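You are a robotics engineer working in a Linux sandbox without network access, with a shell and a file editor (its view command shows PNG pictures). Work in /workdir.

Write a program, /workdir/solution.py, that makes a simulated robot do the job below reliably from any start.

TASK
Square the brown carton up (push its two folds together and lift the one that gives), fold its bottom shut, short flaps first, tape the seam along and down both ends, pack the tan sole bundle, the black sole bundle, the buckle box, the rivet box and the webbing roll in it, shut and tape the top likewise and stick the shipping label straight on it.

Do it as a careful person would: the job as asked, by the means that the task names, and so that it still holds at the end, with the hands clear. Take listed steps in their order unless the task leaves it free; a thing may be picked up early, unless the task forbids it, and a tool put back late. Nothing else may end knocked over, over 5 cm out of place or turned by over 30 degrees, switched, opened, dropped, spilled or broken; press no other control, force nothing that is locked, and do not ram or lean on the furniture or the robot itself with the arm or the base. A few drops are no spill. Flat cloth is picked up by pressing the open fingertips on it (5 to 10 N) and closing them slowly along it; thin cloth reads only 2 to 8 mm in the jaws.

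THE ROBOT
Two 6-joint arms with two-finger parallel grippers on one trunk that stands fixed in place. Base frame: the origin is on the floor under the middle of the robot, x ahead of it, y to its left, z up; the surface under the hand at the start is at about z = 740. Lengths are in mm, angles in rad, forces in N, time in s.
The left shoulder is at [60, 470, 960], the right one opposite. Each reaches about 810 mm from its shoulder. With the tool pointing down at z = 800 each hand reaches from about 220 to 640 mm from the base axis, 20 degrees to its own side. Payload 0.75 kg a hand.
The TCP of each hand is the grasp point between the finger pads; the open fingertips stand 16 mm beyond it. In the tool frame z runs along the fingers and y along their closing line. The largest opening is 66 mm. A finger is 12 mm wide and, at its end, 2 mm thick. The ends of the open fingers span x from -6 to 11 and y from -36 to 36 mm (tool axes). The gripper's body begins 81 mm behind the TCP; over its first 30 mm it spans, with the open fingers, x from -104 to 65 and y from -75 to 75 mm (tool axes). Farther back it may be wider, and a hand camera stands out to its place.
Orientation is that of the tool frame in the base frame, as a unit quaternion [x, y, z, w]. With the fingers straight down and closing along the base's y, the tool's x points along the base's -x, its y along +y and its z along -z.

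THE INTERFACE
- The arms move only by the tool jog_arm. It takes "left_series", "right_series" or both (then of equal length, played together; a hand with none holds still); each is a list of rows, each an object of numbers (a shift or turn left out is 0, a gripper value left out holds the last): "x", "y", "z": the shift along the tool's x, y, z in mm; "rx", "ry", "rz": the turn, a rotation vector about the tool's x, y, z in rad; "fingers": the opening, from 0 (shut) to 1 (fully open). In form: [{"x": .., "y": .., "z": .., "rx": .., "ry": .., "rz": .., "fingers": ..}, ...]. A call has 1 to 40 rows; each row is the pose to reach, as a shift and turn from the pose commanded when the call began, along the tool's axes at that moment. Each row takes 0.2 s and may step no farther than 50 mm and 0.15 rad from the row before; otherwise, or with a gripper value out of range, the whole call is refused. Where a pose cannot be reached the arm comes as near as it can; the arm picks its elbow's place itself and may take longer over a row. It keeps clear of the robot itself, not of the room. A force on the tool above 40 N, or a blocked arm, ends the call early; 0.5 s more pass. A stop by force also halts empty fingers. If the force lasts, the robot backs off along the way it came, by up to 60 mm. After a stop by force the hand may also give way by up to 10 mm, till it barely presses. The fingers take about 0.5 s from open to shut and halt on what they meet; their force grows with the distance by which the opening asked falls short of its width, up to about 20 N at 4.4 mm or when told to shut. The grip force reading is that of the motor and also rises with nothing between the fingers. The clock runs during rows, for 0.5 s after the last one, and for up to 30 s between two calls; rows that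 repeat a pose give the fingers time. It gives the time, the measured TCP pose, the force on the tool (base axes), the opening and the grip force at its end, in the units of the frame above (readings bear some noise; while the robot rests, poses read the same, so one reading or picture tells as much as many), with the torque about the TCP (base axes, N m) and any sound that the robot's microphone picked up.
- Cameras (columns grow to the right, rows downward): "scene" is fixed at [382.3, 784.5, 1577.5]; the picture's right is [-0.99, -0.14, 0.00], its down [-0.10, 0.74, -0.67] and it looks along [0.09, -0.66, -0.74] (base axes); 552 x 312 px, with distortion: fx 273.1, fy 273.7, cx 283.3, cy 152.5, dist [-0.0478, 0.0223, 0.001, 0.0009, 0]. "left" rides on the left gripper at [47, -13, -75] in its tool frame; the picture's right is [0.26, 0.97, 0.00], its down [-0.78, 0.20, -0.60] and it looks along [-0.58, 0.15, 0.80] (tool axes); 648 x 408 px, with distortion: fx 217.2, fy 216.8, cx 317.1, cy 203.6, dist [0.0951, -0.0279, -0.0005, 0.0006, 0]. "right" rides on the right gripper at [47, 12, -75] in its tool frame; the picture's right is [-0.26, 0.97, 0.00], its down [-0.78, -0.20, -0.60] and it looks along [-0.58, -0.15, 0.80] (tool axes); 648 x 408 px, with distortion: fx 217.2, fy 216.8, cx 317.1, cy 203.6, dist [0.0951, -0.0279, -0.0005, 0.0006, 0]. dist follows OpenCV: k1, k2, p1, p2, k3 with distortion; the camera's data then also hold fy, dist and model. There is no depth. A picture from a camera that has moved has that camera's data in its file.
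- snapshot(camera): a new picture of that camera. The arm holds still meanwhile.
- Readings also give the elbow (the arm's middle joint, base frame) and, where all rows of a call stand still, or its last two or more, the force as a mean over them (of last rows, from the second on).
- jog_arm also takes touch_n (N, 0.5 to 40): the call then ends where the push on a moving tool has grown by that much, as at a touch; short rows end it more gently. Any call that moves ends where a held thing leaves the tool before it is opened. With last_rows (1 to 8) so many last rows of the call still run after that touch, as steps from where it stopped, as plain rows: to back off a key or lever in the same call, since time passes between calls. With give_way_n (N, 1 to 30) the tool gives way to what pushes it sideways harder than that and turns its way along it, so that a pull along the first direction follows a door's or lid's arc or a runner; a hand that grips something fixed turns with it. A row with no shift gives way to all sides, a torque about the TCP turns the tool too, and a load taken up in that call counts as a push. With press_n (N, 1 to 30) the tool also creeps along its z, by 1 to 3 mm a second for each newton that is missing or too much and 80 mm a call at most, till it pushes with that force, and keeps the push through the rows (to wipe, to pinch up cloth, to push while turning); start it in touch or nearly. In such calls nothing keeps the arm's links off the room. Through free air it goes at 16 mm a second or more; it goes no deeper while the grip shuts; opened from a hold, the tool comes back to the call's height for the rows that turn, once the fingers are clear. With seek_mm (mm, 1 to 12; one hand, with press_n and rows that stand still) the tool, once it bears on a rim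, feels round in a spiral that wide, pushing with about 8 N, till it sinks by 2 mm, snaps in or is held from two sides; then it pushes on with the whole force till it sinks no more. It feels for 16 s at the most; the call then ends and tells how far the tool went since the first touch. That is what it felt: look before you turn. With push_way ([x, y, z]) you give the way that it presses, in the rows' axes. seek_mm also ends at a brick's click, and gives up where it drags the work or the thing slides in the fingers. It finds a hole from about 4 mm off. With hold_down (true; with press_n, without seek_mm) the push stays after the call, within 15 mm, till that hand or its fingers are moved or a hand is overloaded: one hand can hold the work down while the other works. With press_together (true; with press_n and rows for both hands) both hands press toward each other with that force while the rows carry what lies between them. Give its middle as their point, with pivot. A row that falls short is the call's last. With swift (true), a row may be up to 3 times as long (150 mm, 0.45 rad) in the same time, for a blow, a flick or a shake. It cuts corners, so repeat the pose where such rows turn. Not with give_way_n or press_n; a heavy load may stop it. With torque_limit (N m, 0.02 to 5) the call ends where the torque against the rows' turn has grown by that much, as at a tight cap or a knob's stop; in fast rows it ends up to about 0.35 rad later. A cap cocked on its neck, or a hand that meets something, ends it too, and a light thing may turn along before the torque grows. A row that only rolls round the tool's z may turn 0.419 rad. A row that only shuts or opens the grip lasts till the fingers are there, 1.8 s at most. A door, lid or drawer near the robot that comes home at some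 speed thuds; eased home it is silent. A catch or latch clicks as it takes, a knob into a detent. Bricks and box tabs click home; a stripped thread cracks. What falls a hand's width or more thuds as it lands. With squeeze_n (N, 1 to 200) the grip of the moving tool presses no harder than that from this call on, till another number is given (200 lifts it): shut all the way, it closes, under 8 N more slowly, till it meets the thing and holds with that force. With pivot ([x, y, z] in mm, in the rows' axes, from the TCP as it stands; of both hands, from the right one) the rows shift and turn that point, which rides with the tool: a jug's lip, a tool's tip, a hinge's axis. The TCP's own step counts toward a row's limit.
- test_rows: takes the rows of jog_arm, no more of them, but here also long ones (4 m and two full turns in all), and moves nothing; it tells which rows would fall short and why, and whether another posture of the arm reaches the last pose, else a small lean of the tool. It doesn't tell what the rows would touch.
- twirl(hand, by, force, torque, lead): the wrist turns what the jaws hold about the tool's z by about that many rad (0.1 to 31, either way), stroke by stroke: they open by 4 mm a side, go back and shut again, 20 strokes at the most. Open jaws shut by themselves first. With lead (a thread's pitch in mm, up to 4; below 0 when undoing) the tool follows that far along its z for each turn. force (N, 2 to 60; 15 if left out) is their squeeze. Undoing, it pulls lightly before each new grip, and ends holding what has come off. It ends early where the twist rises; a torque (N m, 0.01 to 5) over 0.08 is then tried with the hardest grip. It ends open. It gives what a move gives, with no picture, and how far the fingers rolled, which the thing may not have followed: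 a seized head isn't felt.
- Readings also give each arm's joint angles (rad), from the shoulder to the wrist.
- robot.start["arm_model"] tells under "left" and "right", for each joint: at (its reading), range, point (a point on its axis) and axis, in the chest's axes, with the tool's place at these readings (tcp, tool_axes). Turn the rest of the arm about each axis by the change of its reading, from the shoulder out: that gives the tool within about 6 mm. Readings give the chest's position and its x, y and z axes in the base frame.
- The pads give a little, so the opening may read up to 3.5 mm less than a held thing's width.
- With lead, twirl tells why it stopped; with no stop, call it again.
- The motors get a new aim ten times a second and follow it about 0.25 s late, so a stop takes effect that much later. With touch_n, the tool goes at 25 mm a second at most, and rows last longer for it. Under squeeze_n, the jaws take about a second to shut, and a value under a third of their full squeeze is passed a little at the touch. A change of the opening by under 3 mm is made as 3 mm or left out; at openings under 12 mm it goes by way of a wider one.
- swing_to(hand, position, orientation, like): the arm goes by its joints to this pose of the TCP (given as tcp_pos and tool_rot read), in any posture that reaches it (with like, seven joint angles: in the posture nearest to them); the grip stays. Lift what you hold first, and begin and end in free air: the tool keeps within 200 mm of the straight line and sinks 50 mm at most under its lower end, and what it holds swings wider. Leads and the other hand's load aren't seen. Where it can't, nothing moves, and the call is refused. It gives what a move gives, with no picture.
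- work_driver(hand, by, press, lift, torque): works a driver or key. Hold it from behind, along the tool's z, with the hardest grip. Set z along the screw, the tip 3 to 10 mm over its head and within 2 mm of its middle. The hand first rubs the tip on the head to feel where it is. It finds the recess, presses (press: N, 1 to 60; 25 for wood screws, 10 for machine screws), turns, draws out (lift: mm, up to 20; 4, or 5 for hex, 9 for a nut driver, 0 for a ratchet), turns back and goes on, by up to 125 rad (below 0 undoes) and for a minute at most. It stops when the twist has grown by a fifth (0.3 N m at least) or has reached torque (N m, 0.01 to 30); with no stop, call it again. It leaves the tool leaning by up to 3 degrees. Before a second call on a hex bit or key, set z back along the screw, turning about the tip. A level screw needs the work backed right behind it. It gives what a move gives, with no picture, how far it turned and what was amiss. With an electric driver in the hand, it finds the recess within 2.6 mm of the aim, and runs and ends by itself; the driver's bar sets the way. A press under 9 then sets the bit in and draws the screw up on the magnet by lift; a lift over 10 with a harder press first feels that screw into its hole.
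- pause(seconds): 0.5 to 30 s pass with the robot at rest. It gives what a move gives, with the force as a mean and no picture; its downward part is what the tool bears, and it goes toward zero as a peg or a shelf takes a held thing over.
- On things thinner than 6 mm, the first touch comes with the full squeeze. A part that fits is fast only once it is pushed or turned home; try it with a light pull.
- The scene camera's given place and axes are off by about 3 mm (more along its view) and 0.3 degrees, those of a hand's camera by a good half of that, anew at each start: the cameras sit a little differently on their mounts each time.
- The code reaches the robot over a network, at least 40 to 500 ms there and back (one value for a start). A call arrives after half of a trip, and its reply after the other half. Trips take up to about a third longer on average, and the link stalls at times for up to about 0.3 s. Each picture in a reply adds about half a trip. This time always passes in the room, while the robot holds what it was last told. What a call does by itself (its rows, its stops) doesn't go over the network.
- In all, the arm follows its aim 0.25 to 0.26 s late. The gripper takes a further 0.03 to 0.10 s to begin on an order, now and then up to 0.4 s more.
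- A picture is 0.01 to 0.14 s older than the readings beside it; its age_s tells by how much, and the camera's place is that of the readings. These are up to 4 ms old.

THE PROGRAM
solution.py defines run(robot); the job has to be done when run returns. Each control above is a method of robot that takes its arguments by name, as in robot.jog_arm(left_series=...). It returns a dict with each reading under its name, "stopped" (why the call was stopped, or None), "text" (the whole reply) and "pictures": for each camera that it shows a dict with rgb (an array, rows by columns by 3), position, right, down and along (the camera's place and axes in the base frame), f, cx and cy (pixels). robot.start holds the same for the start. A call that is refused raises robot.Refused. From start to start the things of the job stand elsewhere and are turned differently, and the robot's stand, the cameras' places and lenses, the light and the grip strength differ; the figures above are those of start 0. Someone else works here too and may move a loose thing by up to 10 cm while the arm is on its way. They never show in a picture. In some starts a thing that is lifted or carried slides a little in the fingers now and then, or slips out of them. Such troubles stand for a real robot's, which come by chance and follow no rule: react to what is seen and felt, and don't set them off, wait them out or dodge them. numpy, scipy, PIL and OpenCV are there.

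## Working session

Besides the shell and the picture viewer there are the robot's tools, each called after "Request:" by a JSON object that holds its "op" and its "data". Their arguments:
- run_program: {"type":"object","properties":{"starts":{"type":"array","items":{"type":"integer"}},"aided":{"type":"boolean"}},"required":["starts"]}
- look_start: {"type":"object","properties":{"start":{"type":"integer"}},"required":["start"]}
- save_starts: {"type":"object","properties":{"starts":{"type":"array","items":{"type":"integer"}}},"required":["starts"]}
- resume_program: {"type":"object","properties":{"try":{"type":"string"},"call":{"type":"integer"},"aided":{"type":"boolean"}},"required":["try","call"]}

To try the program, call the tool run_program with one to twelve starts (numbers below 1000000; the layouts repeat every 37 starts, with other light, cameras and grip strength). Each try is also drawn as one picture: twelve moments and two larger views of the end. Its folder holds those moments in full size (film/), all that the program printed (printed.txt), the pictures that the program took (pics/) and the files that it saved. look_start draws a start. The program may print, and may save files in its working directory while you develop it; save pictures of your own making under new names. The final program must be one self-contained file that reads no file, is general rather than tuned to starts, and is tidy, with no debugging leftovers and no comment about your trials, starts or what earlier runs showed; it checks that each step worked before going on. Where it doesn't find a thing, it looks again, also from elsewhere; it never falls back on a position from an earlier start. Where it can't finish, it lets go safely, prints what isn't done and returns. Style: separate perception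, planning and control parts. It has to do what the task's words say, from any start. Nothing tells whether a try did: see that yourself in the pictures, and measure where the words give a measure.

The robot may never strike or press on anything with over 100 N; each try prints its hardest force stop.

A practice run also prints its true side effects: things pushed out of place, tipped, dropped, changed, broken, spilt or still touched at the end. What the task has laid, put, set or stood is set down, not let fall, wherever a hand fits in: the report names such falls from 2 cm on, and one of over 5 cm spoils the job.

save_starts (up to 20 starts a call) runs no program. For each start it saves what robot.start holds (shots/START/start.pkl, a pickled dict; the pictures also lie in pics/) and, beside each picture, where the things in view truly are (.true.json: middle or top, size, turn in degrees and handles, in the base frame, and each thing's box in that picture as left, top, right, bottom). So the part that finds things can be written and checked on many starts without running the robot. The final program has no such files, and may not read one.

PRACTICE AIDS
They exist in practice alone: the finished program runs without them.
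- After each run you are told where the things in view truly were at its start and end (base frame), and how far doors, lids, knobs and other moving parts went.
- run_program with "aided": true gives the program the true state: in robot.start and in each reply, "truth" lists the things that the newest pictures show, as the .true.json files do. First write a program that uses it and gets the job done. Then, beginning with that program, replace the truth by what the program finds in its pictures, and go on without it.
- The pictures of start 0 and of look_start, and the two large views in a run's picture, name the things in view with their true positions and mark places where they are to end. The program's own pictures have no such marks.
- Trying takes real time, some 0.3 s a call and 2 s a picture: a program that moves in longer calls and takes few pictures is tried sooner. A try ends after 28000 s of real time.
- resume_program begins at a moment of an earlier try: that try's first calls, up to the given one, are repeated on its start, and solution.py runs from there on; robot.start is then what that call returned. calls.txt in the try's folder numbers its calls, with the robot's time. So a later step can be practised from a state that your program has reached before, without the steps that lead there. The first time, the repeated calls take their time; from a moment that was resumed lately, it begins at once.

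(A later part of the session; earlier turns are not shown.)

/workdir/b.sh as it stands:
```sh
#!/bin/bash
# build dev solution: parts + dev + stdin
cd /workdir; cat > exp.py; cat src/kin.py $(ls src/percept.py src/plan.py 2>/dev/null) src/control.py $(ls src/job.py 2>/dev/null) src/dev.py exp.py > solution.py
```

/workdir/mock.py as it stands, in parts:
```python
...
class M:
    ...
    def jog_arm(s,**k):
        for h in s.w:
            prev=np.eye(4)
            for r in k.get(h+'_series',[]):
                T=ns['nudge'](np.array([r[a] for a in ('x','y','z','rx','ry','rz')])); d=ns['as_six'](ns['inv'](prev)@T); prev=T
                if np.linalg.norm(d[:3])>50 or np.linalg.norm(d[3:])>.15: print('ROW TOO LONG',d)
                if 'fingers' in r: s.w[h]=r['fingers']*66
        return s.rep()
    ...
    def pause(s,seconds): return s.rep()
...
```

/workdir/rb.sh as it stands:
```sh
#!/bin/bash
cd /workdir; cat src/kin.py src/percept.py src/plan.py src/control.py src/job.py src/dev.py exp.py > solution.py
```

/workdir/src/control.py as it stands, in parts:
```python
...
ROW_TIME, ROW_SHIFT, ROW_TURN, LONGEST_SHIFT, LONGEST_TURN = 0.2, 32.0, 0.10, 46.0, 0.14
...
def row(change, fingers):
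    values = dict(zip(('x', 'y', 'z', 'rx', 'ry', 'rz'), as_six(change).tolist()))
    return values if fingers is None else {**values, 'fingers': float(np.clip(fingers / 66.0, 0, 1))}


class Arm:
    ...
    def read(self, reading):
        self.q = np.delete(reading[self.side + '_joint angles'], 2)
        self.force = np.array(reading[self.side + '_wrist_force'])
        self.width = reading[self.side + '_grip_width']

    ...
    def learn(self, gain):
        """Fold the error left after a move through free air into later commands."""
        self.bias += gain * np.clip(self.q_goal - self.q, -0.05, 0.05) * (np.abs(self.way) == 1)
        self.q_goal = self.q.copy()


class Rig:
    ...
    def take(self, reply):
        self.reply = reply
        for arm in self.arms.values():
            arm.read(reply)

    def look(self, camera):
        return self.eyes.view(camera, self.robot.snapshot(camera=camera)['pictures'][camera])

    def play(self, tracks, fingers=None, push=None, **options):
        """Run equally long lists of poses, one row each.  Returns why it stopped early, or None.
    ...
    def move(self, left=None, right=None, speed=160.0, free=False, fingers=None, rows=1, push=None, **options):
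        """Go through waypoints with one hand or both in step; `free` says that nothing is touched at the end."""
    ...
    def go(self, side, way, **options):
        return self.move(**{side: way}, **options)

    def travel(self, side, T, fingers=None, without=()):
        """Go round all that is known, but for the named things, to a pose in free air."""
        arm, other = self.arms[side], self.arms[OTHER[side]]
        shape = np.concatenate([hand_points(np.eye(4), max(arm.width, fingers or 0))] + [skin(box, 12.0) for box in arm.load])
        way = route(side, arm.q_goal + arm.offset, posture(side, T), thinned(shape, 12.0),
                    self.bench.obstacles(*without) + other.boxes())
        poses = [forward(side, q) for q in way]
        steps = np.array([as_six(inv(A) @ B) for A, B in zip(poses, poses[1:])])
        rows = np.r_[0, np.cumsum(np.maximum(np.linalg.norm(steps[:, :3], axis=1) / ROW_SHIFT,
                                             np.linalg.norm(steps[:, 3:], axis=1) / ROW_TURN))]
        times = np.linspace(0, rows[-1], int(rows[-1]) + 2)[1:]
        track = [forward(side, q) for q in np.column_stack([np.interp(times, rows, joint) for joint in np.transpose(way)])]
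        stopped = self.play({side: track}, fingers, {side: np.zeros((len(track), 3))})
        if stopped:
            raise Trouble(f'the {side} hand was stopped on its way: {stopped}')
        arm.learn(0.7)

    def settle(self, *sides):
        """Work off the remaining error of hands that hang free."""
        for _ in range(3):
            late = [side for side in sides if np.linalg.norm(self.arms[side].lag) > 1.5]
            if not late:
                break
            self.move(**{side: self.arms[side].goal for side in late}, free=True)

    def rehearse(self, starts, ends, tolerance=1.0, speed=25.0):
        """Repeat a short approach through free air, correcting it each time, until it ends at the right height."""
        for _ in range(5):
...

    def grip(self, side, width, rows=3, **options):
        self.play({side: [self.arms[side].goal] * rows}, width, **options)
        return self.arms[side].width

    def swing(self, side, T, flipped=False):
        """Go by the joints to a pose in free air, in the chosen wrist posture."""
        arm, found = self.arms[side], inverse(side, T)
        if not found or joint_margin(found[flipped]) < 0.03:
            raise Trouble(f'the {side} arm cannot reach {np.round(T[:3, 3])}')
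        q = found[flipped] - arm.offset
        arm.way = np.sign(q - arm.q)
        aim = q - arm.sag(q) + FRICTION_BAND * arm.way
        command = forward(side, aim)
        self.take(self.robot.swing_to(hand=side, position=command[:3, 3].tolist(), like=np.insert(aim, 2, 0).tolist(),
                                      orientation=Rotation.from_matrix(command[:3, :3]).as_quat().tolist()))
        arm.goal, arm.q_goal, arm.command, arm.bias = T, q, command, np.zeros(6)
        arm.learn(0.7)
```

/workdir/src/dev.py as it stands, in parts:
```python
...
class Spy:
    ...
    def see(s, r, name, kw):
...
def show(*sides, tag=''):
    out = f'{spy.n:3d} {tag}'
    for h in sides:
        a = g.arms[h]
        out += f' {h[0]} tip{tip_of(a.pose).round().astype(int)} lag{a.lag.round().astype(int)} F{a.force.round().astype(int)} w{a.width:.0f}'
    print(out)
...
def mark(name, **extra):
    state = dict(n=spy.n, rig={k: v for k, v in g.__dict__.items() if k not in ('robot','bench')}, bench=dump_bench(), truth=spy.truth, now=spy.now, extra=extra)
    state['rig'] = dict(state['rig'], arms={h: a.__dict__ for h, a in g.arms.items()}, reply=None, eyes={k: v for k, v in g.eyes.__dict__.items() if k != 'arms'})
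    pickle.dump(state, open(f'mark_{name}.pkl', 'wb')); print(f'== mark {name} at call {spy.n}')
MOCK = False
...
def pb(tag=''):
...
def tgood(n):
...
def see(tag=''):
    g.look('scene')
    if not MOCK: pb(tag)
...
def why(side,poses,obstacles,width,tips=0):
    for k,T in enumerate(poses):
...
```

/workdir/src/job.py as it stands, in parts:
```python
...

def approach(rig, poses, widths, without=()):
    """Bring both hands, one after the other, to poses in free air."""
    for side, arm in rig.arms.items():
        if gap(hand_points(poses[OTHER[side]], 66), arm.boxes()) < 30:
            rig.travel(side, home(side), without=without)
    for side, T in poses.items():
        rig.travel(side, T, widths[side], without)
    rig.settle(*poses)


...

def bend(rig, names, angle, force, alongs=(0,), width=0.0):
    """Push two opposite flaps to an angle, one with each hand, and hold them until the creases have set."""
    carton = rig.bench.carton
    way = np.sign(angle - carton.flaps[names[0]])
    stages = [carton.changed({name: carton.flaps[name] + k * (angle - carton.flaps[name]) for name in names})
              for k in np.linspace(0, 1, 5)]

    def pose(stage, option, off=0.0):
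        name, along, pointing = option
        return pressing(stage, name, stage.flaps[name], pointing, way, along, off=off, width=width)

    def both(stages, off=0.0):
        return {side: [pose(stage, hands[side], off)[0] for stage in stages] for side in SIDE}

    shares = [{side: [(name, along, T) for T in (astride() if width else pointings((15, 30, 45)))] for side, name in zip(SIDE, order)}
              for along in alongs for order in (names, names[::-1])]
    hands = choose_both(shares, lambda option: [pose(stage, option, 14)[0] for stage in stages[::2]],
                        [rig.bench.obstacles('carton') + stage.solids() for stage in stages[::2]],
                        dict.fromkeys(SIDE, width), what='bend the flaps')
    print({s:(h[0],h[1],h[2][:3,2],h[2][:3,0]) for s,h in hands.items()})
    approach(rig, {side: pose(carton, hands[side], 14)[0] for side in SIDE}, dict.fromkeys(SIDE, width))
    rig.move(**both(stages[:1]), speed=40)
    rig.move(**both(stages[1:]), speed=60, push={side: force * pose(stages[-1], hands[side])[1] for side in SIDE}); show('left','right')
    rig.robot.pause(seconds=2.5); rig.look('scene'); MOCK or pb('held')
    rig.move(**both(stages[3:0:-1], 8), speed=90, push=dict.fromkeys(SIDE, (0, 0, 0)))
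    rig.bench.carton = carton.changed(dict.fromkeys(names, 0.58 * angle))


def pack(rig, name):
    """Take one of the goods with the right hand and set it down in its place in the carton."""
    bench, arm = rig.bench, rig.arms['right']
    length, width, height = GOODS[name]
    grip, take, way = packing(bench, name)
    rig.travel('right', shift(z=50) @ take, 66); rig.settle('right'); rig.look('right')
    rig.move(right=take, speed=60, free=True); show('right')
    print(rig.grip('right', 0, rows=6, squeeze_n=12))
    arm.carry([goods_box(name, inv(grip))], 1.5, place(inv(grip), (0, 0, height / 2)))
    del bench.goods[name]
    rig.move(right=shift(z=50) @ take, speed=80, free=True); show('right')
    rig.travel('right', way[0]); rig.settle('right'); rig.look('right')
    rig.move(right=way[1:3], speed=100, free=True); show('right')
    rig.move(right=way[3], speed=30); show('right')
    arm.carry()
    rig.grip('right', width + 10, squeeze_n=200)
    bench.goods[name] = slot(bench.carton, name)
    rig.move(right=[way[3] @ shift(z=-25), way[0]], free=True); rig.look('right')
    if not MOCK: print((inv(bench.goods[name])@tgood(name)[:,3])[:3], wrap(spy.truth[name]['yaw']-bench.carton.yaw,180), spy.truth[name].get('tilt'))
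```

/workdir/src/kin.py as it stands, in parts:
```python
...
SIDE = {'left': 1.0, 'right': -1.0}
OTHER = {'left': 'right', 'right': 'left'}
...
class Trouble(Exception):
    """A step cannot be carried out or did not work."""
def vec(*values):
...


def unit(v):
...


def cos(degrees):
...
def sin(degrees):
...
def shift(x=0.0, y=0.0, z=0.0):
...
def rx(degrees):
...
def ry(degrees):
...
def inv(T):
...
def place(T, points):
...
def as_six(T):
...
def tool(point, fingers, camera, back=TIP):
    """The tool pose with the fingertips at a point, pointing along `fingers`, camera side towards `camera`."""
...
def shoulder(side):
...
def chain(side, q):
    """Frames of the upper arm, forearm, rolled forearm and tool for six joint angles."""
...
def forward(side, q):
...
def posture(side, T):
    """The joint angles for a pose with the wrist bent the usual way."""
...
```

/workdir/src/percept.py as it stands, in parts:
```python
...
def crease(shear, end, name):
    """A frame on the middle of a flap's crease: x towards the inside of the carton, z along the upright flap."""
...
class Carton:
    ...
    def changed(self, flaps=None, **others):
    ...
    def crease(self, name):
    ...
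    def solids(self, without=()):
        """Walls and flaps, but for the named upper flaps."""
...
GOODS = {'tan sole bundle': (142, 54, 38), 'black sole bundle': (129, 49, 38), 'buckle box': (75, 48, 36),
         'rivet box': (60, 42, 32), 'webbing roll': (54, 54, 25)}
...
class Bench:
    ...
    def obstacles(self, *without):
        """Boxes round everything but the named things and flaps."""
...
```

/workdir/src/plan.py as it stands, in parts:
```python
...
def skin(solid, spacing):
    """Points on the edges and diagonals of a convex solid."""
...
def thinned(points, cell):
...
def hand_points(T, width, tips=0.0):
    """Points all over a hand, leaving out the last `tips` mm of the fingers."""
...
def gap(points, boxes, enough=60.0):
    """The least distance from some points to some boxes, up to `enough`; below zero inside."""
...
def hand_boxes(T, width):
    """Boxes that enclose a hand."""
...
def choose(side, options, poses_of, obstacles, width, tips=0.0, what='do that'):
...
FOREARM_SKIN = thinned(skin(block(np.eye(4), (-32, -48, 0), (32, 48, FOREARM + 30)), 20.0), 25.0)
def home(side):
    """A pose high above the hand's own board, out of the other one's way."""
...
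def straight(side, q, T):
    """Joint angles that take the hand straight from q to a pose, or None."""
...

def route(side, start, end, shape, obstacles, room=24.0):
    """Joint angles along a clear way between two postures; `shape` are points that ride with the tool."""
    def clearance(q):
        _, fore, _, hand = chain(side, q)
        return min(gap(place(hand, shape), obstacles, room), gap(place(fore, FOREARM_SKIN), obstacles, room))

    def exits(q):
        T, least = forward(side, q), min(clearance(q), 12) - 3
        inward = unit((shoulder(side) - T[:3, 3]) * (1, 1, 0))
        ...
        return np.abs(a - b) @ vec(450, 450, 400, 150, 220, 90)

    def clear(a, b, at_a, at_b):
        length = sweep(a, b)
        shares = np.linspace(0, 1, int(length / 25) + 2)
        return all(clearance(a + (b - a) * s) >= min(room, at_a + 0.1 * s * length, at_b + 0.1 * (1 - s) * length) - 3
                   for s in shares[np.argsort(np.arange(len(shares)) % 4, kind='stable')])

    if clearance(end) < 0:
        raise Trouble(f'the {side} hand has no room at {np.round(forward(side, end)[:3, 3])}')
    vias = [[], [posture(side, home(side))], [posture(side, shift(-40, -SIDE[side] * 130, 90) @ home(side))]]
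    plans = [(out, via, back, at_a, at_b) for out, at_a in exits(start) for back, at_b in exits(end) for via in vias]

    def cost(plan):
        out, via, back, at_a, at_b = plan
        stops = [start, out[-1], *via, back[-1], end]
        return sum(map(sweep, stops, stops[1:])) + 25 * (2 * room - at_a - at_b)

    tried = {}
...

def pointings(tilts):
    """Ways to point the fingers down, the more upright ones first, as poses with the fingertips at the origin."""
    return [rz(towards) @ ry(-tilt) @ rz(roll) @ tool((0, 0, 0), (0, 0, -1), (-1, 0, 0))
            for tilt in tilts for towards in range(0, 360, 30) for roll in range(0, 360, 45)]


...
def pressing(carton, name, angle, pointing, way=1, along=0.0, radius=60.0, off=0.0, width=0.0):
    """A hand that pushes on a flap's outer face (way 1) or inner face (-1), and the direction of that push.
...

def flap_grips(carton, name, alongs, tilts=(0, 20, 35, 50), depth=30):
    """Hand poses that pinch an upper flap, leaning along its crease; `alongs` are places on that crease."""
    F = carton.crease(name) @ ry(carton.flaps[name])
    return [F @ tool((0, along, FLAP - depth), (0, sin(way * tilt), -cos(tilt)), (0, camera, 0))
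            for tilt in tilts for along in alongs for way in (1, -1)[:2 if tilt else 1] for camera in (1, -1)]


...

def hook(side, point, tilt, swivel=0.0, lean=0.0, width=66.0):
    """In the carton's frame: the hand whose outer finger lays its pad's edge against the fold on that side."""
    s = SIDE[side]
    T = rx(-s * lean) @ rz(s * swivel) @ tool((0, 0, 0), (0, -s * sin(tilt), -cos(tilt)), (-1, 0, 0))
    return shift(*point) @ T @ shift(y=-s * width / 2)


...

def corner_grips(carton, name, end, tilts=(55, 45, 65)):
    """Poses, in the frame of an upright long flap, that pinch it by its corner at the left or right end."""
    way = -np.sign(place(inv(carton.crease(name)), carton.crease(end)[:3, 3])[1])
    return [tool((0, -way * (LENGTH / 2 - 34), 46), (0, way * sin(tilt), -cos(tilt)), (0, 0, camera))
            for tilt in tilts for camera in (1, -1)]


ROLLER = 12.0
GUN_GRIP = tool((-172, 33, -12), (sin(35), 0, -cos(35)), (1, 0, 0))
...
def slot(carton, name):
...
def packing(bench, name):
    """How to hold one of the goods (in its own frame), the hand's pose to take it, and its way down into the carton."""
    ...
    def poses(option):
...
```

```bash
cd /workdir && python3 - <<'E'
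s=open('src/control.py').read()
a=s.index("    def grip(self"); b=s.index("    def swing(")
s=s[:a]+'''    def grip(self, squeeze=200.0, **widths):
        """Open or shut hands and wait until the fingers have come to rest."""
        for _ in range(4):
            before = {side: self.arms[side].width for side in widths}
            self.take(self.robot.jog_arm(**{side + '_series': [row(np.eye(4), width)] * 2 for side, width in widths.items()},
                                         squeeze_n=squeeze))
            if all(min(abs(self.arms[side].width - value) for value in (before[side], widths[side] or -9)) < 1.5 for side in widths):
                break
'''
open('src/control.py','w').write(s)

s=open('src/plan.py').read()
a=s.index("def flap_grips("); b=s.index("def hook(")
s=s[:a]+s[b:]
a=s.index("def corner_grips("); b=s.index("ROLLER = ")
s=s[:a]+'''def towards_end(carton, name, end):
    """The sign of the way along a flap's crease that leads to the named wall."""
    return np.sign(place(inv(carton.crease(name)), carton.crease(end)[:3, 3])[1])


def flap_grips(carton, name, end, along, radius, tilts):
    """Poses, in a long flap's own frame, that pinch it towards one end and lean that way."""
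    way = towards_end(carton, name, end)
    return [tool((0, way * along, radius), (0, -way * sin(tilt), -cos(tilt)), (0, way * camera, 0))
            for tilt in tilts for camera in (1, -1)]


def on_flap(carton, name, grip, angle=None):
    """The hand's pose for a grip on a flap that stands at an angle, or as it is."""
    return carton.crease(name) @ ry(carton.flaps[name] if angle is None else angle) @ grip


def wedge(carton, across, tilt, camera, height):
    """An open hand in the gap between the short flaps, closing along the seam."""
    return carton.rim @ shift(0, across, height) @ rx(-tilt) @ tool((0, 0, 0), (0, 0, -1), (0, camera, 0))


def carried(start, goal, share):
    """The carton part of the way to another place."""
    return start.changed(**{name: getattr(start, name) + share * (getattr(goal, name) - getattr(start, name))
                            for name in ('x', 'y', 'yaw')})


'''+s[b:]
open('src/plan.py','w').write(s)

s=open('src/job.py').read()
s=s.replace("print(rig.grip('right', 0, rows=6, squeeze_n=12))","rig.grip(12, right=0)").replace("rig.grip('right', width + 10, squeeze_n=200)","rig.grip(right=min(66, arm.width + 14))")
s+='''

LONG_FLAP = {'left': 'back', 'right': 'front'}


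def pinch(rig, side, T, without=(), opening=30.0):
    """Go to a flap and shut the fingers on it."""
    rig.travel(side, T @ shift(z=-55), opening, without)
    rig.settle(side)
    rig.go(side, T, speed=80, free=True)
    rig.grip(**{side: 0})
    if not (MOCK or 1.2 < rig.arms[side].width < 6):
        raise Trouble(f'the {side} hand has missed the flap')


def release(rig, *sides, opening=18.0):
    """Open the fingers and draw them back."""
    rig.grip(**dict.fromkeys(sides, opening))
    rig.move(**{side: rig.arms[side].goal @ shift(z=-50) for side in sides}, speed=100, push=dict.fromkeys(sides, (0, 0, 0)))


def fold_short_flap(rig, name):
    """Bend a short flap well in while the other hand steadies the open tube by its front flap."""
    bench, carton, holder = rig.bench, rig.bench.carton, OTHER[name]
    grip = choose(holder, [on_flap(carton, 'front', G) for G in flap_grips(carton, 'front', holder, 60, 50, (35, 50))],
                  lambda T: [T @ shift(z=-55), T], bench.obstacles('front'), 30, what='hold the front flap')
    near = towards_end(carton, name, 'front')
    arc = [(carton.flaps[name], 58)] + [stage for stage in ((15, 58), (25, 58), (45, 52), (70, 40), (90, 25), (110, 12), (128, 8))
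                                        if stage[0] > carton.flaps[name]]

    def pose(pointing, angle, along, off=0.0):
        return pressing(carton, name, angle, pointing, 1, near * along, 55, off)

    options = [rx(roll) @ ry(SIDE[name] * tilt) @ tool((0, 0, 0), (0, 0, -1), (0, camera, 0))
               for roll in (0, 10, -10) for tilt in (15, 30, 45) for camera in (-1, 1)]
    pointing = choose(name, options, lambda T: [pose(T, *stage, 14)[0] for stage in arc[::2] + arc[-1:]],
                      bench.obstacles(name) + hand_boxes(grip, 0), 0, what='fold its short flap')
    make_way(rig, name, grip)
    pinch(rig, holder, grip)
    rig.travel(name, pose(pointing, *arc[0], 20)[0], 0)
    rig.settle(name)
    rig.go(name, [pose(pointing, *stage)[0] for stage in arc[:-3]], speed=60)
    rig.go(name, [pose(pointing, *stage)[0] for stage in arc[-3:]], speed=60, push={name: 10 * pose(pointing, *arc[-1])[1]})
    rig.robot.pause(seconds=2.5); show('left', 'right'); rig.look('scene'); MOCK or pb('held')
    rig.go(name, [pose(pointing, angle, 10)[0] for angle in (105, 80, 55)], speed=90, push={name: (0, 0, 0)})
    release(rig, holder)
    bench.carton = carton.changed({name: 73.0}, shear=88.0)


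def fold_long_flaps(rig, goal):
    """Hold the short flaps down, fold the long ones over them, and take the carton to where it is to be taped."""
    bench, carton = rig.bench, rig.bench.carton
    way = [carried(carton, goal, share) for share in (0, 1 / 3, 2 / 3, 1)]

    def held(side, grip):
        name = LONG_FLAP[side]
        return ([on_flap(carton, name, grip) @ shift(z=-55)] + [on_flap(carton, name, grip, angle) for angle in (None, 35, 70)]
                + [on_flap(stage, name, grip, 62) for stage in way[1:]] + [on_flap(goal, name, grip, 45) @ shift(z=-50)])

    grips = {side: choose(side, flap_grips(carton, name, side, 76, 46, (55, 45, 65)), lambda grip: held(side, grip),
                          bench.obstacles('carton'), 30, what='fold its long flap') for side, name in LONG_FLAP.items()}

    def rolled(side, angle, stage=carton, lift=0.0):
        return shift(z=lift) @ on_flap(stage, LONG_FLAP[side], grips[side], angle)

    holder = 'left' if carton.y > 0 else 'right'
    helper = OTHER[holder]
    boxes = (bench.obstacles('left', 'right') + carton.changed({LONG_FLAP[helper]: 45}).solids(('left', 'right'))
             + hand_boxes(rolled(helper, 45), 0))
    option = choose(holder, [(SIDE[helper] * across, tilt, camera) for tilt in (0, 7, 14, 21) for across in (12, 0, 24, -12, -24)
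                             for camera in (1, -1)],
                    lambda option: [wedge(carton, *option, height) for height in (-12, 40, 70)], boxes, 56,
                    what='hold the short flaps down')
    print('wedge', holder, option)
    make_way(rig, holder, rolled(helper, None))
    pinch(rig, helper, rolled(helper, None))
    rig.travel(holder, wedge(carton, *option, 60), 56)
    rig.go(holder, wedge(carton, *option, 32), free=True)
    rig.settle(holder)
    rig.go(holder, wedge(carton, *option, -18), speed=40); show(holder); rig.look('scene'); MOCK or pb('wedge')
    rig.go(helper, [rolled(helper, angle) for angle in (15, 30, 45)], speed=60); rig.look('scene'); MOCK or pb('45')
    rig.go(holder, wedge(carton, *option, 85), speed=100, fingers=40)
    rig.go(helper, [rolled(helper, angle) for angle in (57, 70)], speed=60)
    bench.carton = carton.changed({LONG_FLAP[helper]: 70, 'left': 88, 'right': 88}); rig.look('scene'); MOCK or pb('70')
    pinch(rig, holder, rolled(holder, None))
    rig.go(holder, [rolled(holder, angle) for angle in (15, 30, 45, 57, 70)], speed=60)
    rig.robot.pause(seconds=2); rig.look('scene'); MOCK or pb('both')
    bear = dict.fromkeys(SIDE, (0, 0, 0.5 if carton.legs else 3.0))
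    rig.move(**{side: [rolled(side, 62), rolled(side, 62, lift=10)] for side in SIDE}, speed=40, push=bear)
    rig.move(**{side: [rolled(side, 62, stage, 10) for stage in way[1:]] for side in SIDE}, speed=100); show('left','right'); rig.look('scene'); MOCK or pb('carried')
    rig.move(**{side: [rolled(side, angle, goal) for angle in (62, 48)] for side in SIDE}, speed=40,
             push=dict.fromkeys(SIDE, (0, 0, 0)))
    release(rig, *SIDE)
    bench.carton = goal.changed({'front': 39, 'back': 39, 'left': 85, 'right': 85})
'''
s=s.replace('''def approach(rig, poses, widths, without=()):
    """Bring both hands, one after the other, to poses in free air."""
    for side, arm in rig.arms.items():
        if gap(hand_points(poses[OTHER[side]], 66), arm.boxes()) < 30:
            rig.travel(side, home(side), without=without)
''','''def make_way(rig, side, T, without=()):
    """Take a hand away if it is near where the other one is to go."""
    if gap(np.concatenate([hand_points(T, 66), hand_points(T @ shift(z=-55), 66)]), rig.arms[side].boxes()) < 30:
        rig.travel(side, home(side), without=without)


def approach(rig, poses, widths, without=()):
    """Bring both hands, one after the other, to poses in free air."""
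    for side in SIDE:
        make_way(rig, side, poses[OTHER[side]], without)
''')
open('src/job.py','w').write(s)
E
./b.sh <<'E'
RESUME=('063_start1','packed')
def main():
    see(); g.bench.goods['black sole bundle']=tgood('black sole bundle'); pack(g,'black sole bundle'); see(); mark('packed')
    bend(g,('front','back'),22,6,width=54); g.travel('left',home('left')); see('unsplayed'); mark('unsplayed')
    bend(g,('left','right'),128,12); g.travel('left',home('left')); c=see('shorts'); mark('shorts')
    fold_long_flaps(g,c.changed(x=385,y=-18,yaw=44)); see('longs'); mark('longs')
    bend(g,('front','back'),92,7,(35,-35));  g.travel('left',home('left')); see('pressed'); mark('pressed')
E
time python3 mock.py 1 2>&1 | cut -c1-170 | grep -v tip
```

```text
black sole bundle None 0.0
TROUBLE there is no room to pack the black sole bundle [1593] see(); g.bench.goods['black sole bundle']=tgood('black sole bundle'); pack(g,'black sole bundle'); see(); ma
real	0m0.819s
user	0m0.779s
sys	0m0.110s
```

```bash
cd /workdir && ./b.sh <<'E'
RESUME=('063_start1','packed')
def main():
    see(); n='black sole bundle'; B=g.bench; B.goods[n]=tgood(n)
    for lean in (0,15,30):
        grip = shift(0, 0, 25) @ ry(-lean) @ tool((0, 0, 0), (0, 0, -1), (-1, 0, 0))
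        why('right',[B.goods[n]@grip, shift(z=22)@slot(B.carton,n)@rx(-16)@grip],B.obstacles(n),57,8)
E
time python3 mock.py 1 2>&1 | cut -c1-170 | grep -v tip
```

```text
  st399 [ 34.  26. 109.   0.  45.  13.] gap 7 box21 [ 383. -159.  879.] hand pt [ -25.   76. -112.]
  st535 [ 54.  47.  67. -11.  78.  53.] gap -11 box8 [395. -46. 796.] hand pt [-8. 33.  5.]
  st345 [ 36.  21. 122. -10.  23.  24.] gap 14 box21 [ 383. -159.  879.] hand pt [-25.  76. -80.]
  st498 [ 59.  41.  81. -24.  65.  63.] gap -11 box8 [395. -46. 796.] hand pt [-8. 33.  5.]
  st294 [ 39.  19. 133. -94.   9. 109.] gap 20 box21 [ 383. -159.  879.] hand pt [-25.  76. -80.]
  st464 [ 63.  38.  91. -42.  56.  80.] gap -8 box8 [395. -46. 796.] hand pt [-8. 33.  5.]
real	0m0.708s
user	0m0.858s
sys	0m0.044s
```

```bash
cd /workdir && python3 - <<'E'
s=open('src/job.py').read()
s=s.replace('''    grip, take, way = packing(bench, name)
    rig.travel('right', shift(z=50) @ take, 66); rig.settle('right'); rig.look('right')
''','''    for _ in range(3):
        grip, take, way = packing(bench, name)
        rig.travel('right', shift(z=90) @ take, 66); rig.settle('right'); rig.look('right')
        rig.move(right=shift(z=40) @ take, speed=100, free=True); rig.robot.pause(seconds=1); rig.look('right')
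        was, bench.goods[name] = bench.goods[name], tgood(name)
        if np.linalg.norm((was - bench.goods[name])[:3, 3]) < 3: break
''')
open('src/job.py','w').write(s)
E
./b.sh <<'E'
RESUME=('062_start1','splayed')
def main():
    for n in GOODS: see(); pack(g,n)
    see(); mark('packed')
    bend(g,('front','back'),22,6,width=54); g.travel('left',home('left')); see('unsplayed'); mark('unsplayed')
    bend(g,('left','right'),128,12); g.travel('left',home('left')); c=see('shorts'); mark('shorts')
    fold_long_flaps(g,c.changed(x=385,y=-18,yaw=44)); see('longs'); mark('longs')
    bend(g,('front','back'),92,7,(35,-35));  g.travel('left',home('left')); see('pressed'); mark('pressed')
E
time python3 mock.py 1 2>&1 | cut -c1-170 | grep -v tip
```

```text
tan sole bundle (0, 7, 19, 0, 0) 1.0
black sole bundle (0, 7, -16, 0, 0) 1.0
buckle box (0, 15, 0, 0, 0) 1.0
rivet box (0, -7, 0, 0, 0) 1.0
webbing roll (0, 0, 0, 0, 0) 1.0
== mark packed at call 409
bend the flaps comfort 1.0
{'left': ('front', 0, array([-0.5, -0.2, -0.8]), array([ 0.9, -0.1, -0.5])), 'right': ('back', 0, array([ 0.7,  0.2, -0.7]), array([ 0.7, -0.2,  0.7]))}
== mark unsplayed at call 419
bend the flaps comfort 0.04
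{'left': ('left', 0, array([-0.5,  0. , -0.9]), array([ 0.,  1., -0.])), 'right': ('right', 0, array([ 0.2, -0.1, -1. ]), array([ 0.2, -1. ,  0.2]))}
TROUBLE the right hand has no room at [ 376. -184.  913.] [1600] bend(g,('left','right'),128,12); g.travel('left',home('left')); c=see('shorts'); mark('shorts')
real	0m9.292s
user	0m9.306s
sys	0m0.122s
```

```bash
cd /workdir && ./b.sh <<'E'
RESUME=('062_start1','splayed')
def main():
    c=see(); B=g.bench
    for n in GOODS: B.goods[n]=slot(c,n)
    c=c.changed(dict(front=5,back=5))
    st=[c.changed(dict(left=a,right=a)) for a in (0,64,128)]
    for tilt in (15,30,45):
      for cam in ((0,1,0),(0,-1,0),(1,0,0),(-1,0,0))[1:]:
        P=ry(-tilt)@tool((0,0,0),(0,0,-1),cam); print(tilt,cam)
        why('right',[pressing(s,'right',s.flaps['right'],P,1,0,off=14)[0] for s in st],[B.obstacles('carton')+s.solids() for s in st],0)
E
time python3 mock.py 1 2>&1 | cut -c1-170 | grep -v tip
```

```text
15 (0, -1, 0)
  st430 [  36.   15.  101.   15.   58. -156.] gap 12 box22 [ 383. -160.  879.] hand pt [ 3. -8. -1.]
  st458 [  43.   22.   93.   14.   56. -148.] gap 14 box22 [ 380. -124.  857.] hand pt [-6. -2. 16.]
  st451 [  44.   29.   95.   16.   47. -150.] gap -1 box16 [297. -57. 883.] hand pt [-72.   5. -92.]
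15 (1, 0, 0)
  st427 [ 35.  14. 102.  15.  57. 113.] gap 14 box22 [ 383. -160.  879.] hand pt [11.  0. 16.]
  st455 [ 42.  22.  94.  14.  56. 120.] gap 14 box22 [ 380. -124.  857.] hand pt [11.  0. 16.]
  st456 [ 45.  30.  94.  16.  48. 121.] gap -1 box20 [452. -40. 883.] hand pt [ 11.  76. -89.]
15 (-1, 0, 0)
  st430 [ 35.  15. 101.  15.  58. -67.] gap 14 box22 [ 383. -160.  879.] hand pt [-6.  2. 16.]
  st458 [ 43.  22.  93.  14.  56. -59.] gap 14 box22 [ 380. -124.  857.] hand pt [-6.  2. 16.]
  st459 [ 45.  30.  93.  15.  48. -59.] gap -1 box20 [452. -40. 883.] hand pt [ 25. -76. -96.]
30 (0, -1, 0)
  st400 [  29.   12.  109.   36.   51. -176.] gap 14 box22 [ 383. -160.  879.] hand pt [-6. -2. 16.]
  st423 [  38.   19.  103.   35.   47. -169.] gap 14 box22 [ 380. -124.  857.] hand pt [-6.  2. 16.]
  st417 [  39.   27.  104.   42.   38. -176.] gap 1 box16 [297. -57. 883.] hand pt [-72.   5. -92.]
30 (1, 0, 0)
  st397 [ 28.  13. 109.  36.  51.  92.] gap 14 box22 [ 383. -160.  879.] hand pt [11.  0. 16.]
  st425 [ 37.  19. 102.  35.  47. 101.] gap 14 box22 [ 380. -124.  857.] hand pt [-6. -2. 16.]
  st422 [ 39.  27. 103.  41.  39.  95.] gap -1 box20 [452. -40. 883.] hand pt [ 25.  76. -88.]
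30 (-1, 0, 0)
  st400 [ 29.  13. 109.  36.  51. -87.] gap 14 box22 [ 383. -160.  879.] hand pt [-6.  2. 16.]
  st428 [ 38.  19. 101.  35.  47. -78.] gap 14 box22 [ 380. -124.  857.] hand pt [11.  0. 16.]
  st424 [ 40.  27. 102.  40.  39. -84.] gap -1 box16 [297. -57. 883.] hand pt [  8.  76. -80.]
45 (0, -1, 0)
  st375 [ 23.  14. 115.  58.  52. 160.] gap 14 box22 [ 383. -160.  879.] hand pt [-6. -2. 16.]
  st394 [ 32.  19. 110.  62.  46. 164.] gap 14 box22 [ 380. -124.  857.] hand pt [-6.  2. 16.]
  st391 [ 34.  28. 111.  72.  41. 152.] gap -0 box16 [297. -57. 883.] hand pt [-69. -30. -92.]
45 (1, 0, 0)
  st373 [ 22.  14. 115.  59.  52.  68.] gap 14 box22 [ 383. -160.  879.] hand pt [11.  0. 16.]
  st398 [ 32.  19. 109.  61.  46.  75.] gap 14 box22 [ 380. -124.  857.] hand pt [-6. -2. 16.]
  st395 [ 34.  28. 110.  71.  41.  63.] gap -1 box16 [297. -57. 883.] hand pt [ 25. -76. -80.]
45 (-1, 0, 0)
  st375 [  22.   14.  115.   58.   52. -110.] gap 14 box22 [ 383. -160.  879.] hand pt [-6.  2. 16.]
  st400 [  33.   19.  109.   60.   46. -104.] gap 14 box22 [ 380. -124.  857.] hand pt [11.  0. 16.]
  st397 [  34.   28.  109.   70.   41. -116.] gap -1 box16 [297. -57. 883.] hand pt [ -8.  76. -80.]
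real	0m1.521s
user	0m1.620s
sys	0m0.074s
```

```bash
cd /workdir && python3 - <<'E'
s=open('src/job.py').read()
a=s.index("    arc = [(carton.flaps[name], 58)]"); b=s.index("    make_way(rig, name, grip)")
s=s[:a]+'''    arc = [(carton.flaps[name], 56)] + [(angle, np.interp(angle, (25, 70, 110), (56, 36, -20)))
                                        for angle in (15, 30, 50, 70, 90, 110, 128) if angle > min(carton.flaps[name], 80)]

    def pose(option, angle, along, off=0.0):
        tilt, roll = option
        pointing = rx(-roll * np.clip(angle / 110, 0, 1)) @ ry(SIDE[name] * tilt) @ tool((0, 0, 0), (0, 0, -1), (0, 1, 0))
        return pressing(carton, name, angle, pointing, 1, near * along, 52, off)

    pointing = choose(name, [(tilt, roll) for tilt in (15, 30, 45) for roll in (14, 9)],
                      lambda option: [pose(option, *stage)[0] for stage in arc],
                      bench.obstacles(name) + hand_boxes(grip, 0), 0, what='fold its short flap')
    print(pointing); why(name,[pose(pointing, *stage)[0] for stage in arc],bench.obstacles(name) + hand_boxes(grip, 0), 0)
'''+s[b:]
s=s.replace("[pose(pointing, angle, 10)[0] for angle in (105, 80, 55)]","[pose(pointing, *stage)[0] for stage in ((105, -15), (80, 0), (50, 10))]")
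open('src/job.py','w').write(s)
E
./b.sh <<'E'
RESUME=('062_start1','splayed')
def main():
    for n in GOODS: see(); pack(g,n)
    see(); mark('packed')
    bend(g,('front','back'),22,6,width=54); g.travel('left',home('left')); see('unsplayed'); mark('unsplayed')
    for n in ('right','left'): fold_short_flap(g,n); c=see(n)
    mark('shorts')
    fold_long_flaps(g,c.changed(x=385,y=-18,yaw=44)); see('longs'); mark('longs')
    bend(g,('front','back'),92,7,(35,-35));  g.travel('left',home('left')); see('pressed'); mark('pressed')
E
time python3 mock.py 1 2>&1 | cut -c1-170 | grep -v tip | tail -n +10
```

```text
TROUBLE the right hand has no room to fold its short flap [1602] for n in ('right','left'): fold_short_flap(g,n); c=see(n)
real	0m7.306s
user	0m7.385s
sys	0m0.089s
```

```bash
cd /workdir && python3 - <<'E'
s=open('src/job.py').read()
s=s.replace("    pointing = choose(name, [(tilt, roll)","    if DEBUG: why(name,[pose((15,14), *stage)[0] for stage in arc],bench.obstacles(name) + hand_boxes(grip, 0), 0)\n    pointing = choose(name, [(tilt, roll)")
s=s.replace("    print(pointing); why(name,[pose(pointing, *stage)[0] for stage in arc],bench.obstacles(name) + hand_boxes(grip, 0), 0)\n","    print(pointing)\n")
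open('src/job.py','w').write(s)
E
./b.sh <<'E'
RESUME=('062_start1','splayed'); DEBUG=1
def main():
    c=see(); B=g.bench
    for n in GOODS: B.goods[n]=slot(c,n)
    B.carton=c.changed(dict(front=5,back=5))
    for n in ('right','left'): fold_short_flap(g,n); c=see(n)
E
python3 mock.py 1 2>&1 | cut -c1-170 | grep -v tip
```

```text
  st394 [ 42.   9. 110.  15.  52.  29.] gap 4 box16 [297. -57. 883.] hand pt [ 19.  13. -16.]
  st397 [ 44.  10. 109.  13.  50.  31.] gap 1 box16 [297. -57. 883.] hand pt [ 19.  11. -16.]
  st400 [ 46.  11. 109.  12.  48.  34.] gap 2 box16 [297. -57. 883.] hand pt [ 19.  12. -21.]
  st406 [ 47.  14. 107.  10.  45.  36.] gap 3 box16 [297. -57. 883.] hand pt [ 25. -20. -41.]
  st410 [ 49.  17. 106.   7.  40.  38.] gap 4 box16 [297. -57. 883.] hand pt [ 30. -28. -62.]
  st423 [ 47.  22. 103.   6.  37.  37.] gap -1 box16 [297. -57. 883.] hand pt [ 58.  21. -72.]
  st433 [ 45.  26. 100.   4.  34.  36.] gap 8 box16 [297. -57. 883.] hand pt [  66.  -14. -109.]
  st426 [ 45.  27. 102.   5.  31.  34.] gap 4 box16 [297. -57. 883.] hand pt [  66.   21. -114.]
(30, 9)
TROUBLE the right hand has no room at [ 334. -197.  904.] [1603] for n in ('right','left'): fold_short_flap(g,n); c=see(n)
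```

```bash
cd /workdir && python3 - <<'E'
s=open('src/job.py').read()
s=s.replace("np.interp(angle, (25, 70, 110), (56, 36, -20))","np.interp(angle, (25, 90), (55, 32))").replace("(carton.flaps[name], 56)","(carton.flaps[name], 55)")
s=s.replace("rx(-roll * np.clip(angle / 110, 0, 1)) @ ry(SIDE[name] * tilt) @ tool((0, 0, 0), (0, 0, -1), (0, 1, 0))","rx(roll) @ ry(SIDE[name] * tilt) @ tool((0, 0, 0), (0, 0, -1), (0, -1, 0))")
s=s.replace("((105, -15), (80, 0), (50, 10))","((105, 32), (80, 32), (50, 32))").replace("for roll in (14, 9)]","for roll in (14, 18, 9)]")
open('src/job.py','w').write(s)
E
./rb.sh; python3 mock.py 1 2>&1 | cut -c1-170 | grep -v tip
```

```text
  st428 [  38.   16.  101.   22.   67. -154.] gap 14 box16 [297. -57. 883.] hand pt [-10. -10.  -9.]
  st433 [  39.   17.  100.   22.   67. -153.] gap 10 box16 [297. -57. 883.] hand pt [-11.  -0. -11.]
  st439 [  41.   19.   98.   22.   67. -151.] gap 10 box16 [297. -57. 883.] hand pt [-11.  12. -13.]
  st448 [  42.   22.   96.   22.   66. -150.] gap 15 box16 [297. -57. 883.] hand pt [-15.  21. -35.]
  st456 [  43.   25.   94.   23.   65. -150.] gap 21 box16 [297. -57. 883.] hand pt [-16.  24. -42.]
  st460 [  43.   28.   92.   23.   63. -151.] gap 27 box20 [452. -40. 883.] hand pt [ 66. -35. -81.]
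  st456 [  43.   29.   94.   24.   61. -152.] gap 14 box16 [297. -57. 883.] hand pt [-52.  30. -92.]
  st451 [  42.   30.   95.   24.   59. -154.] gap 6 box16 [297. -57. 883.] hand pt [-58.  -5. -92.]
(15, 18)
  st474 [  50.   24.   88.   22.   65. -133.] gap 14 box16 [296. -52. 883.] hand pt [-10.  11.  -9.]
  st483 [  51.   26.   86.   22.   65. -132.] gap 10 box16 [296. -52. 883.] hand pt [-11.   0. -11.]
  st492 [  52.   28.   83.   22.   65. -130.] gap 10 box16 [296. -52. 883.] hand pt [-11. -12. -13.]
  st504 [  52.   32.   79.   22.   66. -130.] gap 14 box16 [296. -52. 883.] hand pt [-15. -21. -35.]
  st512 [  52.   35.   76.   22.   65. -130.] gap 21 box16 [296. -52. 883.] hand pt [-16. -24. -42.]
  st517 [  52.   38.   74.   22.   64. -131.] gap 27 box19 [453. -45. 883.] hand pt [ 66.  -7. -93.]
  st513 [  52.   39.   76.   23.   62. -132.] gap 14 box16 [296. -52. 883.] hand pt [-52. -30. -92.]
  st506 [  51.   40.   78.   23.   59. -134.] gap 4 box16 [296. -52. 883.] hand pt [-58.  -5. -92.]
(15, 18)
```

```bash
cd /workdir && sed -i '/if DEBUG: why/d; s/for roll in (14, 18, 9)\]/for roll in (18, 12)]/' src/job.py && ./b.sh <<'E'
RESUME=('062_start1','splayed')
def main():
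    for n in GOODS: see(); pack(g,n)
    see(); mark('packed')
    bend(g,('front','back'),20,6,width=54); g.travel('left',home('left')); see('unsplayed'); mark('unsplayed')
    for n in ('right','left'): fold_short_flap(g,n); c=see(n)
    mark('shorts')
    fold_long_flaps(g,c.changed(x=385,y=-18,yaw=44)); see('longs'); mark('longs')
    bend(g,('front','back'),92,7,(35,-35));  g.travel('left',home('left')); see('pressed'); mark('pressed')
E
time python3 mock.py 1 2>&1 | cut -c1-170 | grep -v tip | tail -n +10
```

```text
(15, 18)
TROUBLE the right hand has no room at [ 335. -193.  906.] [1602] for n in ('right','left'): fold_short_flap(g,n); c=see(n)
real	0m8.031s
user	0m8.023s
sys	0m0.142s
```

```bash
cd /workdir && python3 - <<'E'
s=open('src/job.py').read()
s=s.replace("def bend(rig, names, angle, force, alongs=(0,), width=0.0):","def bend(rig, names, angle, rest, force, alongs=(0,), width=0.0):").replace("dict.fromkeys(names, 0.58 * angle)","dict.fromkeys(names, rest)")
open('src/job.py','w').write(s)
s=open('src/plan.py').read()
s=s.replace("""    if clearance(end) < 0:
""","""    if clearance(end) < 0:
        T = forward(side, end); print([(k, round(gap(place(T, shape), [b]))) for k, b in enumerate(obstacles) if gap(place(T, shape), [b]) < 5], len(obstacles))
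""")
open('src/plan.py','w').write(s)
E
./b.sh <<'E'
RESUME=('062_start1','splayed')
def main():
    c=see(); B=g.bench
    for n in GOODS: B.goods[n]=slot(c,n)
    bend(g,('front','back'),20,3,6,width=54); g.travel('left',home('left')); see('unsplayed'); mark('unsplayed')
    for n in ('right','left'): fold_short_flap(g,n); c=see(n)
    mark('shorts')
    fold_long_flaps(g,c.changed(x=385,y=-18,yaw=44)); see('longs'); mark('longs')
    bend(g,('front','back'),92,51,7,(35,-35));  g.travel('left',home('left')); see('pressed'); mark('pressed')
E
time python3 mock.py 1 2>&1 | cut -c1-170 | grep -v tip
```

```text
bend the flaps comfort 1.0
{'left': ('front', 0, array([-0.5, -0.2, -0.8]), array([ 0.9, -0.1, -0.5])), 'right': ('back', 0, array([ 0.7,  0.2, -0.7]), array([ 0.7, -0.2,  0.7]))}
== mark unsplayed at call 333
(15, 18)
[(22, -2)] 31
TROUBLE the right hand has no room at [ 335. -193.  906.] [1603] for n in ('right','left'): fold_short_flap(g,n); c=see(n)
real	0m2.587s
user	0m2.672s
sys	0m0.084s
```

```bash
cd /workdir && python3 - <<'E'
s=open('src/plan.py').read()
a=s.index("def route("); b=s.index("def pointings(")
s=s[:a]+'''def route(side, start, end, shapes, obstacles, room=24.0):
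    """Joint angles along a clear way between two postures: a straight way out, and the rest.

    `shapes` are the points that ride with the tool at the start and at the end."""
    def clearance(q, shape):
        _, fore, _, hand = chain(side, q)
        return min(gap(place(hand, shape), obstacles, room), gap(place(fore, FOREARM_SKIN), obstacles, room))

    def exits(q, shape):
        T, least = forward(side, q), min(clearance(q, shape), 12) - 3
        inward = unit((shoulder(side) - T[:3, 3]) * (1, 1, 0))
        ways = [straight(side, q, shift(*(inward * near + vec(0, 0, up))) @ T @ shift(z=-back))
                for back, up, near in ((0, 0, 0), (0, 45, 0), (45, 0, 0), (0, 100, 0), (100, 0, 0), (50, 100, 0),
                                       (0, 70, 70), (0, 170, 0), (0, 170, 90), (0, 20, 110), (0, 260, 60))]
        ways = [(way, clearance(way[-1], either)) for way in ways if way and all(clearance(q, shape) >= least for q in way[::2])]
        return [(way, margin) for way, margin in ways if margin >= least]

    def sweep(a, b):
        return np.abs(a - b) @ vec(450, 450, 400, 150, 220, 90)

    def clear(a, b, at_a, at_b):
        length = sweep(a, b)
        shares = np.linspace(0, 1, int(length / 25) + 2)
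        return all(clearance(a + (b - a) * s, either) >= min(room, at_a + 0.1 * s * length, at_b + 0.1 * (1 - s) * length) - 3
                   for s in shares[np.argsort(np.arange(len(shares)) % 4, kind='stable')])

    def cost(plan):
        out, via, back, at_a, at_b = plan
        stops = [start, out[-1], *via, back[-1], end]
        return sum(map(sweep, stops, stops[1:])) + 25 * (2 * room - at_a - at_b)

    if clearance(end, shapes[1]) < 0:
        T = forward(side, end); print([(k, round(gap(place(T, shapes[1]), [b]))) for k, b in enumerate(obstacles) if gap(place(T, shapes[1]), [b]) < 5], len(obstacles))
        raise Trouble(f'the {side} hand has no room at {np.round(forward(side, end)[:3, 3])}')
    either = thinned(np.concatenate(shapes), 12.0)
    vias = [[], [posture(side, home(side))], [posture(side, shift(-40, -SIDE[side] * 130, 90) @ home(side))]]
    outs, backs, tried = exits(start, shapes[0]), exits(end, shapes[1]), {}
    plans = [(out, via, back, at_a, at_b) for out, at_a in outs for back, at_b in backs for via in vias]
    for out, via, back, at_a, at_b in sorted(plans, key=cost):
        stops, margins = [out[-1], *via, back[-1]], [at_a, *[room] * len(via), at_b]
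        for leg in zip(stops, stops[1:], margins, margins[1:]):
            key = np.r_[leg[0], leg[1]].tobytes()
            tried[key] = tried[key] if key in tried else clear(*leg)
            if not tried[key]:
                break
        else:
            across = [q for a, b in zip(stops, stops[1:]) for q in np.linspace(a, b, int(sweep(a, b) / 15) + 2)[1:]]
            return out, out[-1:] + across + back[-2::-1]
    raise Trouble(f'the {side} hand finds no clear way to {np.round(forward(side, end)[:3, 3])}')


'''+s[b:]
open('src/plan.py','w').write(s)
s=open('src/control.py').read()
a=s.index("    def travel("); b=s.index("    def settle(")
s=s[:a]+'''    def travel(self, side, T, fingers=None, without=()):
        """Go round all that is known, but for the named things, to a pose in free air."""
        arm, other = self.arms[side], self.arms[OTHER[side]]
        widths = arm.width, arm.width if fingers is None else fingers
        shapes = [thinned(np.concatenate([hand_points(np.eye(4), width)] + [skin(box, 12.0) for box in arm.load]), 12.0)
                  for width in widths]
        out, rest = route(side, arm.q_goal + arm.offset, posture(side, T), shapes, self.bench.obstacles(*without) + other.boxes())
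        if abs(widths[0] - widths[1]) > 4 and len(out) > 2:
            self.follow(side, out)
            self.follow(side, rest, fingers)
        else:
            self.follow(side, out + rest[1:], fingers)
        arm.learn(0.7)

    def follow(self, side, way, fingers=None):
        """Pass through postures at an even pace."""
        poses = [forward(side, q) for q in way]
        steps = np.array([as_six(inv(A) @ B) for A, B in zip(poses, poses[1:])])
        rows = np.r_[0, np.cumsum(np.maximum(np.linalg.norm(steps[:, :3], axis=1) / ROW_SHIFT,
                                             np.linalg.norm(steps[:, 3:], axis=1) / ROW_TURN))]
        times = np.linspace(0, rows[-1], int(rows[-1]) + 2)[1:]
        track = [forward(side, q) for q in np.column_stack([np.interp(times, rows, joint) for joint in np.transpose(way)])]
        stopped = self.play({side: track}, fingers, {side: np.zeros((len(track), 3))})
        if stopped:
            raise Trouble(f'the {side} hand was stopped on its way: {stopped}')

'''+s[b:]
open('src/control.py','w').write(s)
E
./rb.sh; time python3 mock.py 1 2>&1 | cut -c1-170 | grep -v tip
```

```text
bend the flaps comfort 1.0
{'left': ('front', 0, array([-0.5, -0.2, -0.8]), array([ 0.9, -0.1, -0.5])), 'right': ('back', 0, array([ 0.7,  0.2, -0.7]), array([ 0.7, -0.2,  0.7]))}
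== mark unsplayed at call 334
(15, 18)
(15, 18)
== mark shorts at call 365
wedge right (24.0, 0, -1)
== mark longs at call 396
bend the flaps comfort 0.83
{'left': ('front', 35, array([ 0.4, -0.6, -0.7]), array([ 0.4,  0.8, -0.5])), 'right': ('back', 35, array([ 0. ,  0.7, -0.7]), array([-0.7, -0.5, -0.5]))}
== mark pressed at call 407
real	0m5.591s
user	0m5.699s
sys	0m0.072s
```

```bash
cd /workdir && ./b.sh <<'E'
RESUME=('062_start1','splayed')
def main():
    for n in GOODS: see(); pack(g,n)
    see(); mark('packed')
    bend(g,('front','back'),20,3,6,width=54); g.travel('left',home('left')); see('unsplayed'); mark('unsplayed')
    for n in ('right','left'): fold_short_flap(g,n); c=see(n)
    mark('shorts')
    fold_long_flaps(g,c.changed(x=385,y=-18,yaw=44)); see('longs'); mark('longs')
    bend(g,('front','back'),92,51,7,(35,-35));  g.travel('left',home('left')); see('pressed'); mark('pressed')
E
sed -i "s/rig.move(right=take, speed=60, free=True); show('right')/rig.move(right=take, speed=60, free=True)/; s/rig.move(right=way\[1:3\], speed=100, free=True); show('right')/rig.move(right=way[1:3], speed=100, free=True)/; s/rig.move(right=way\[3\], speed=30); show('right')/rig.move(right=way[3], speed=30)/" src/job.py; ./rb.sh; python3 mock.py 1 2>&1| grep -i -E -A3 "trouble|row|error"
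```

```text
(no output)
```

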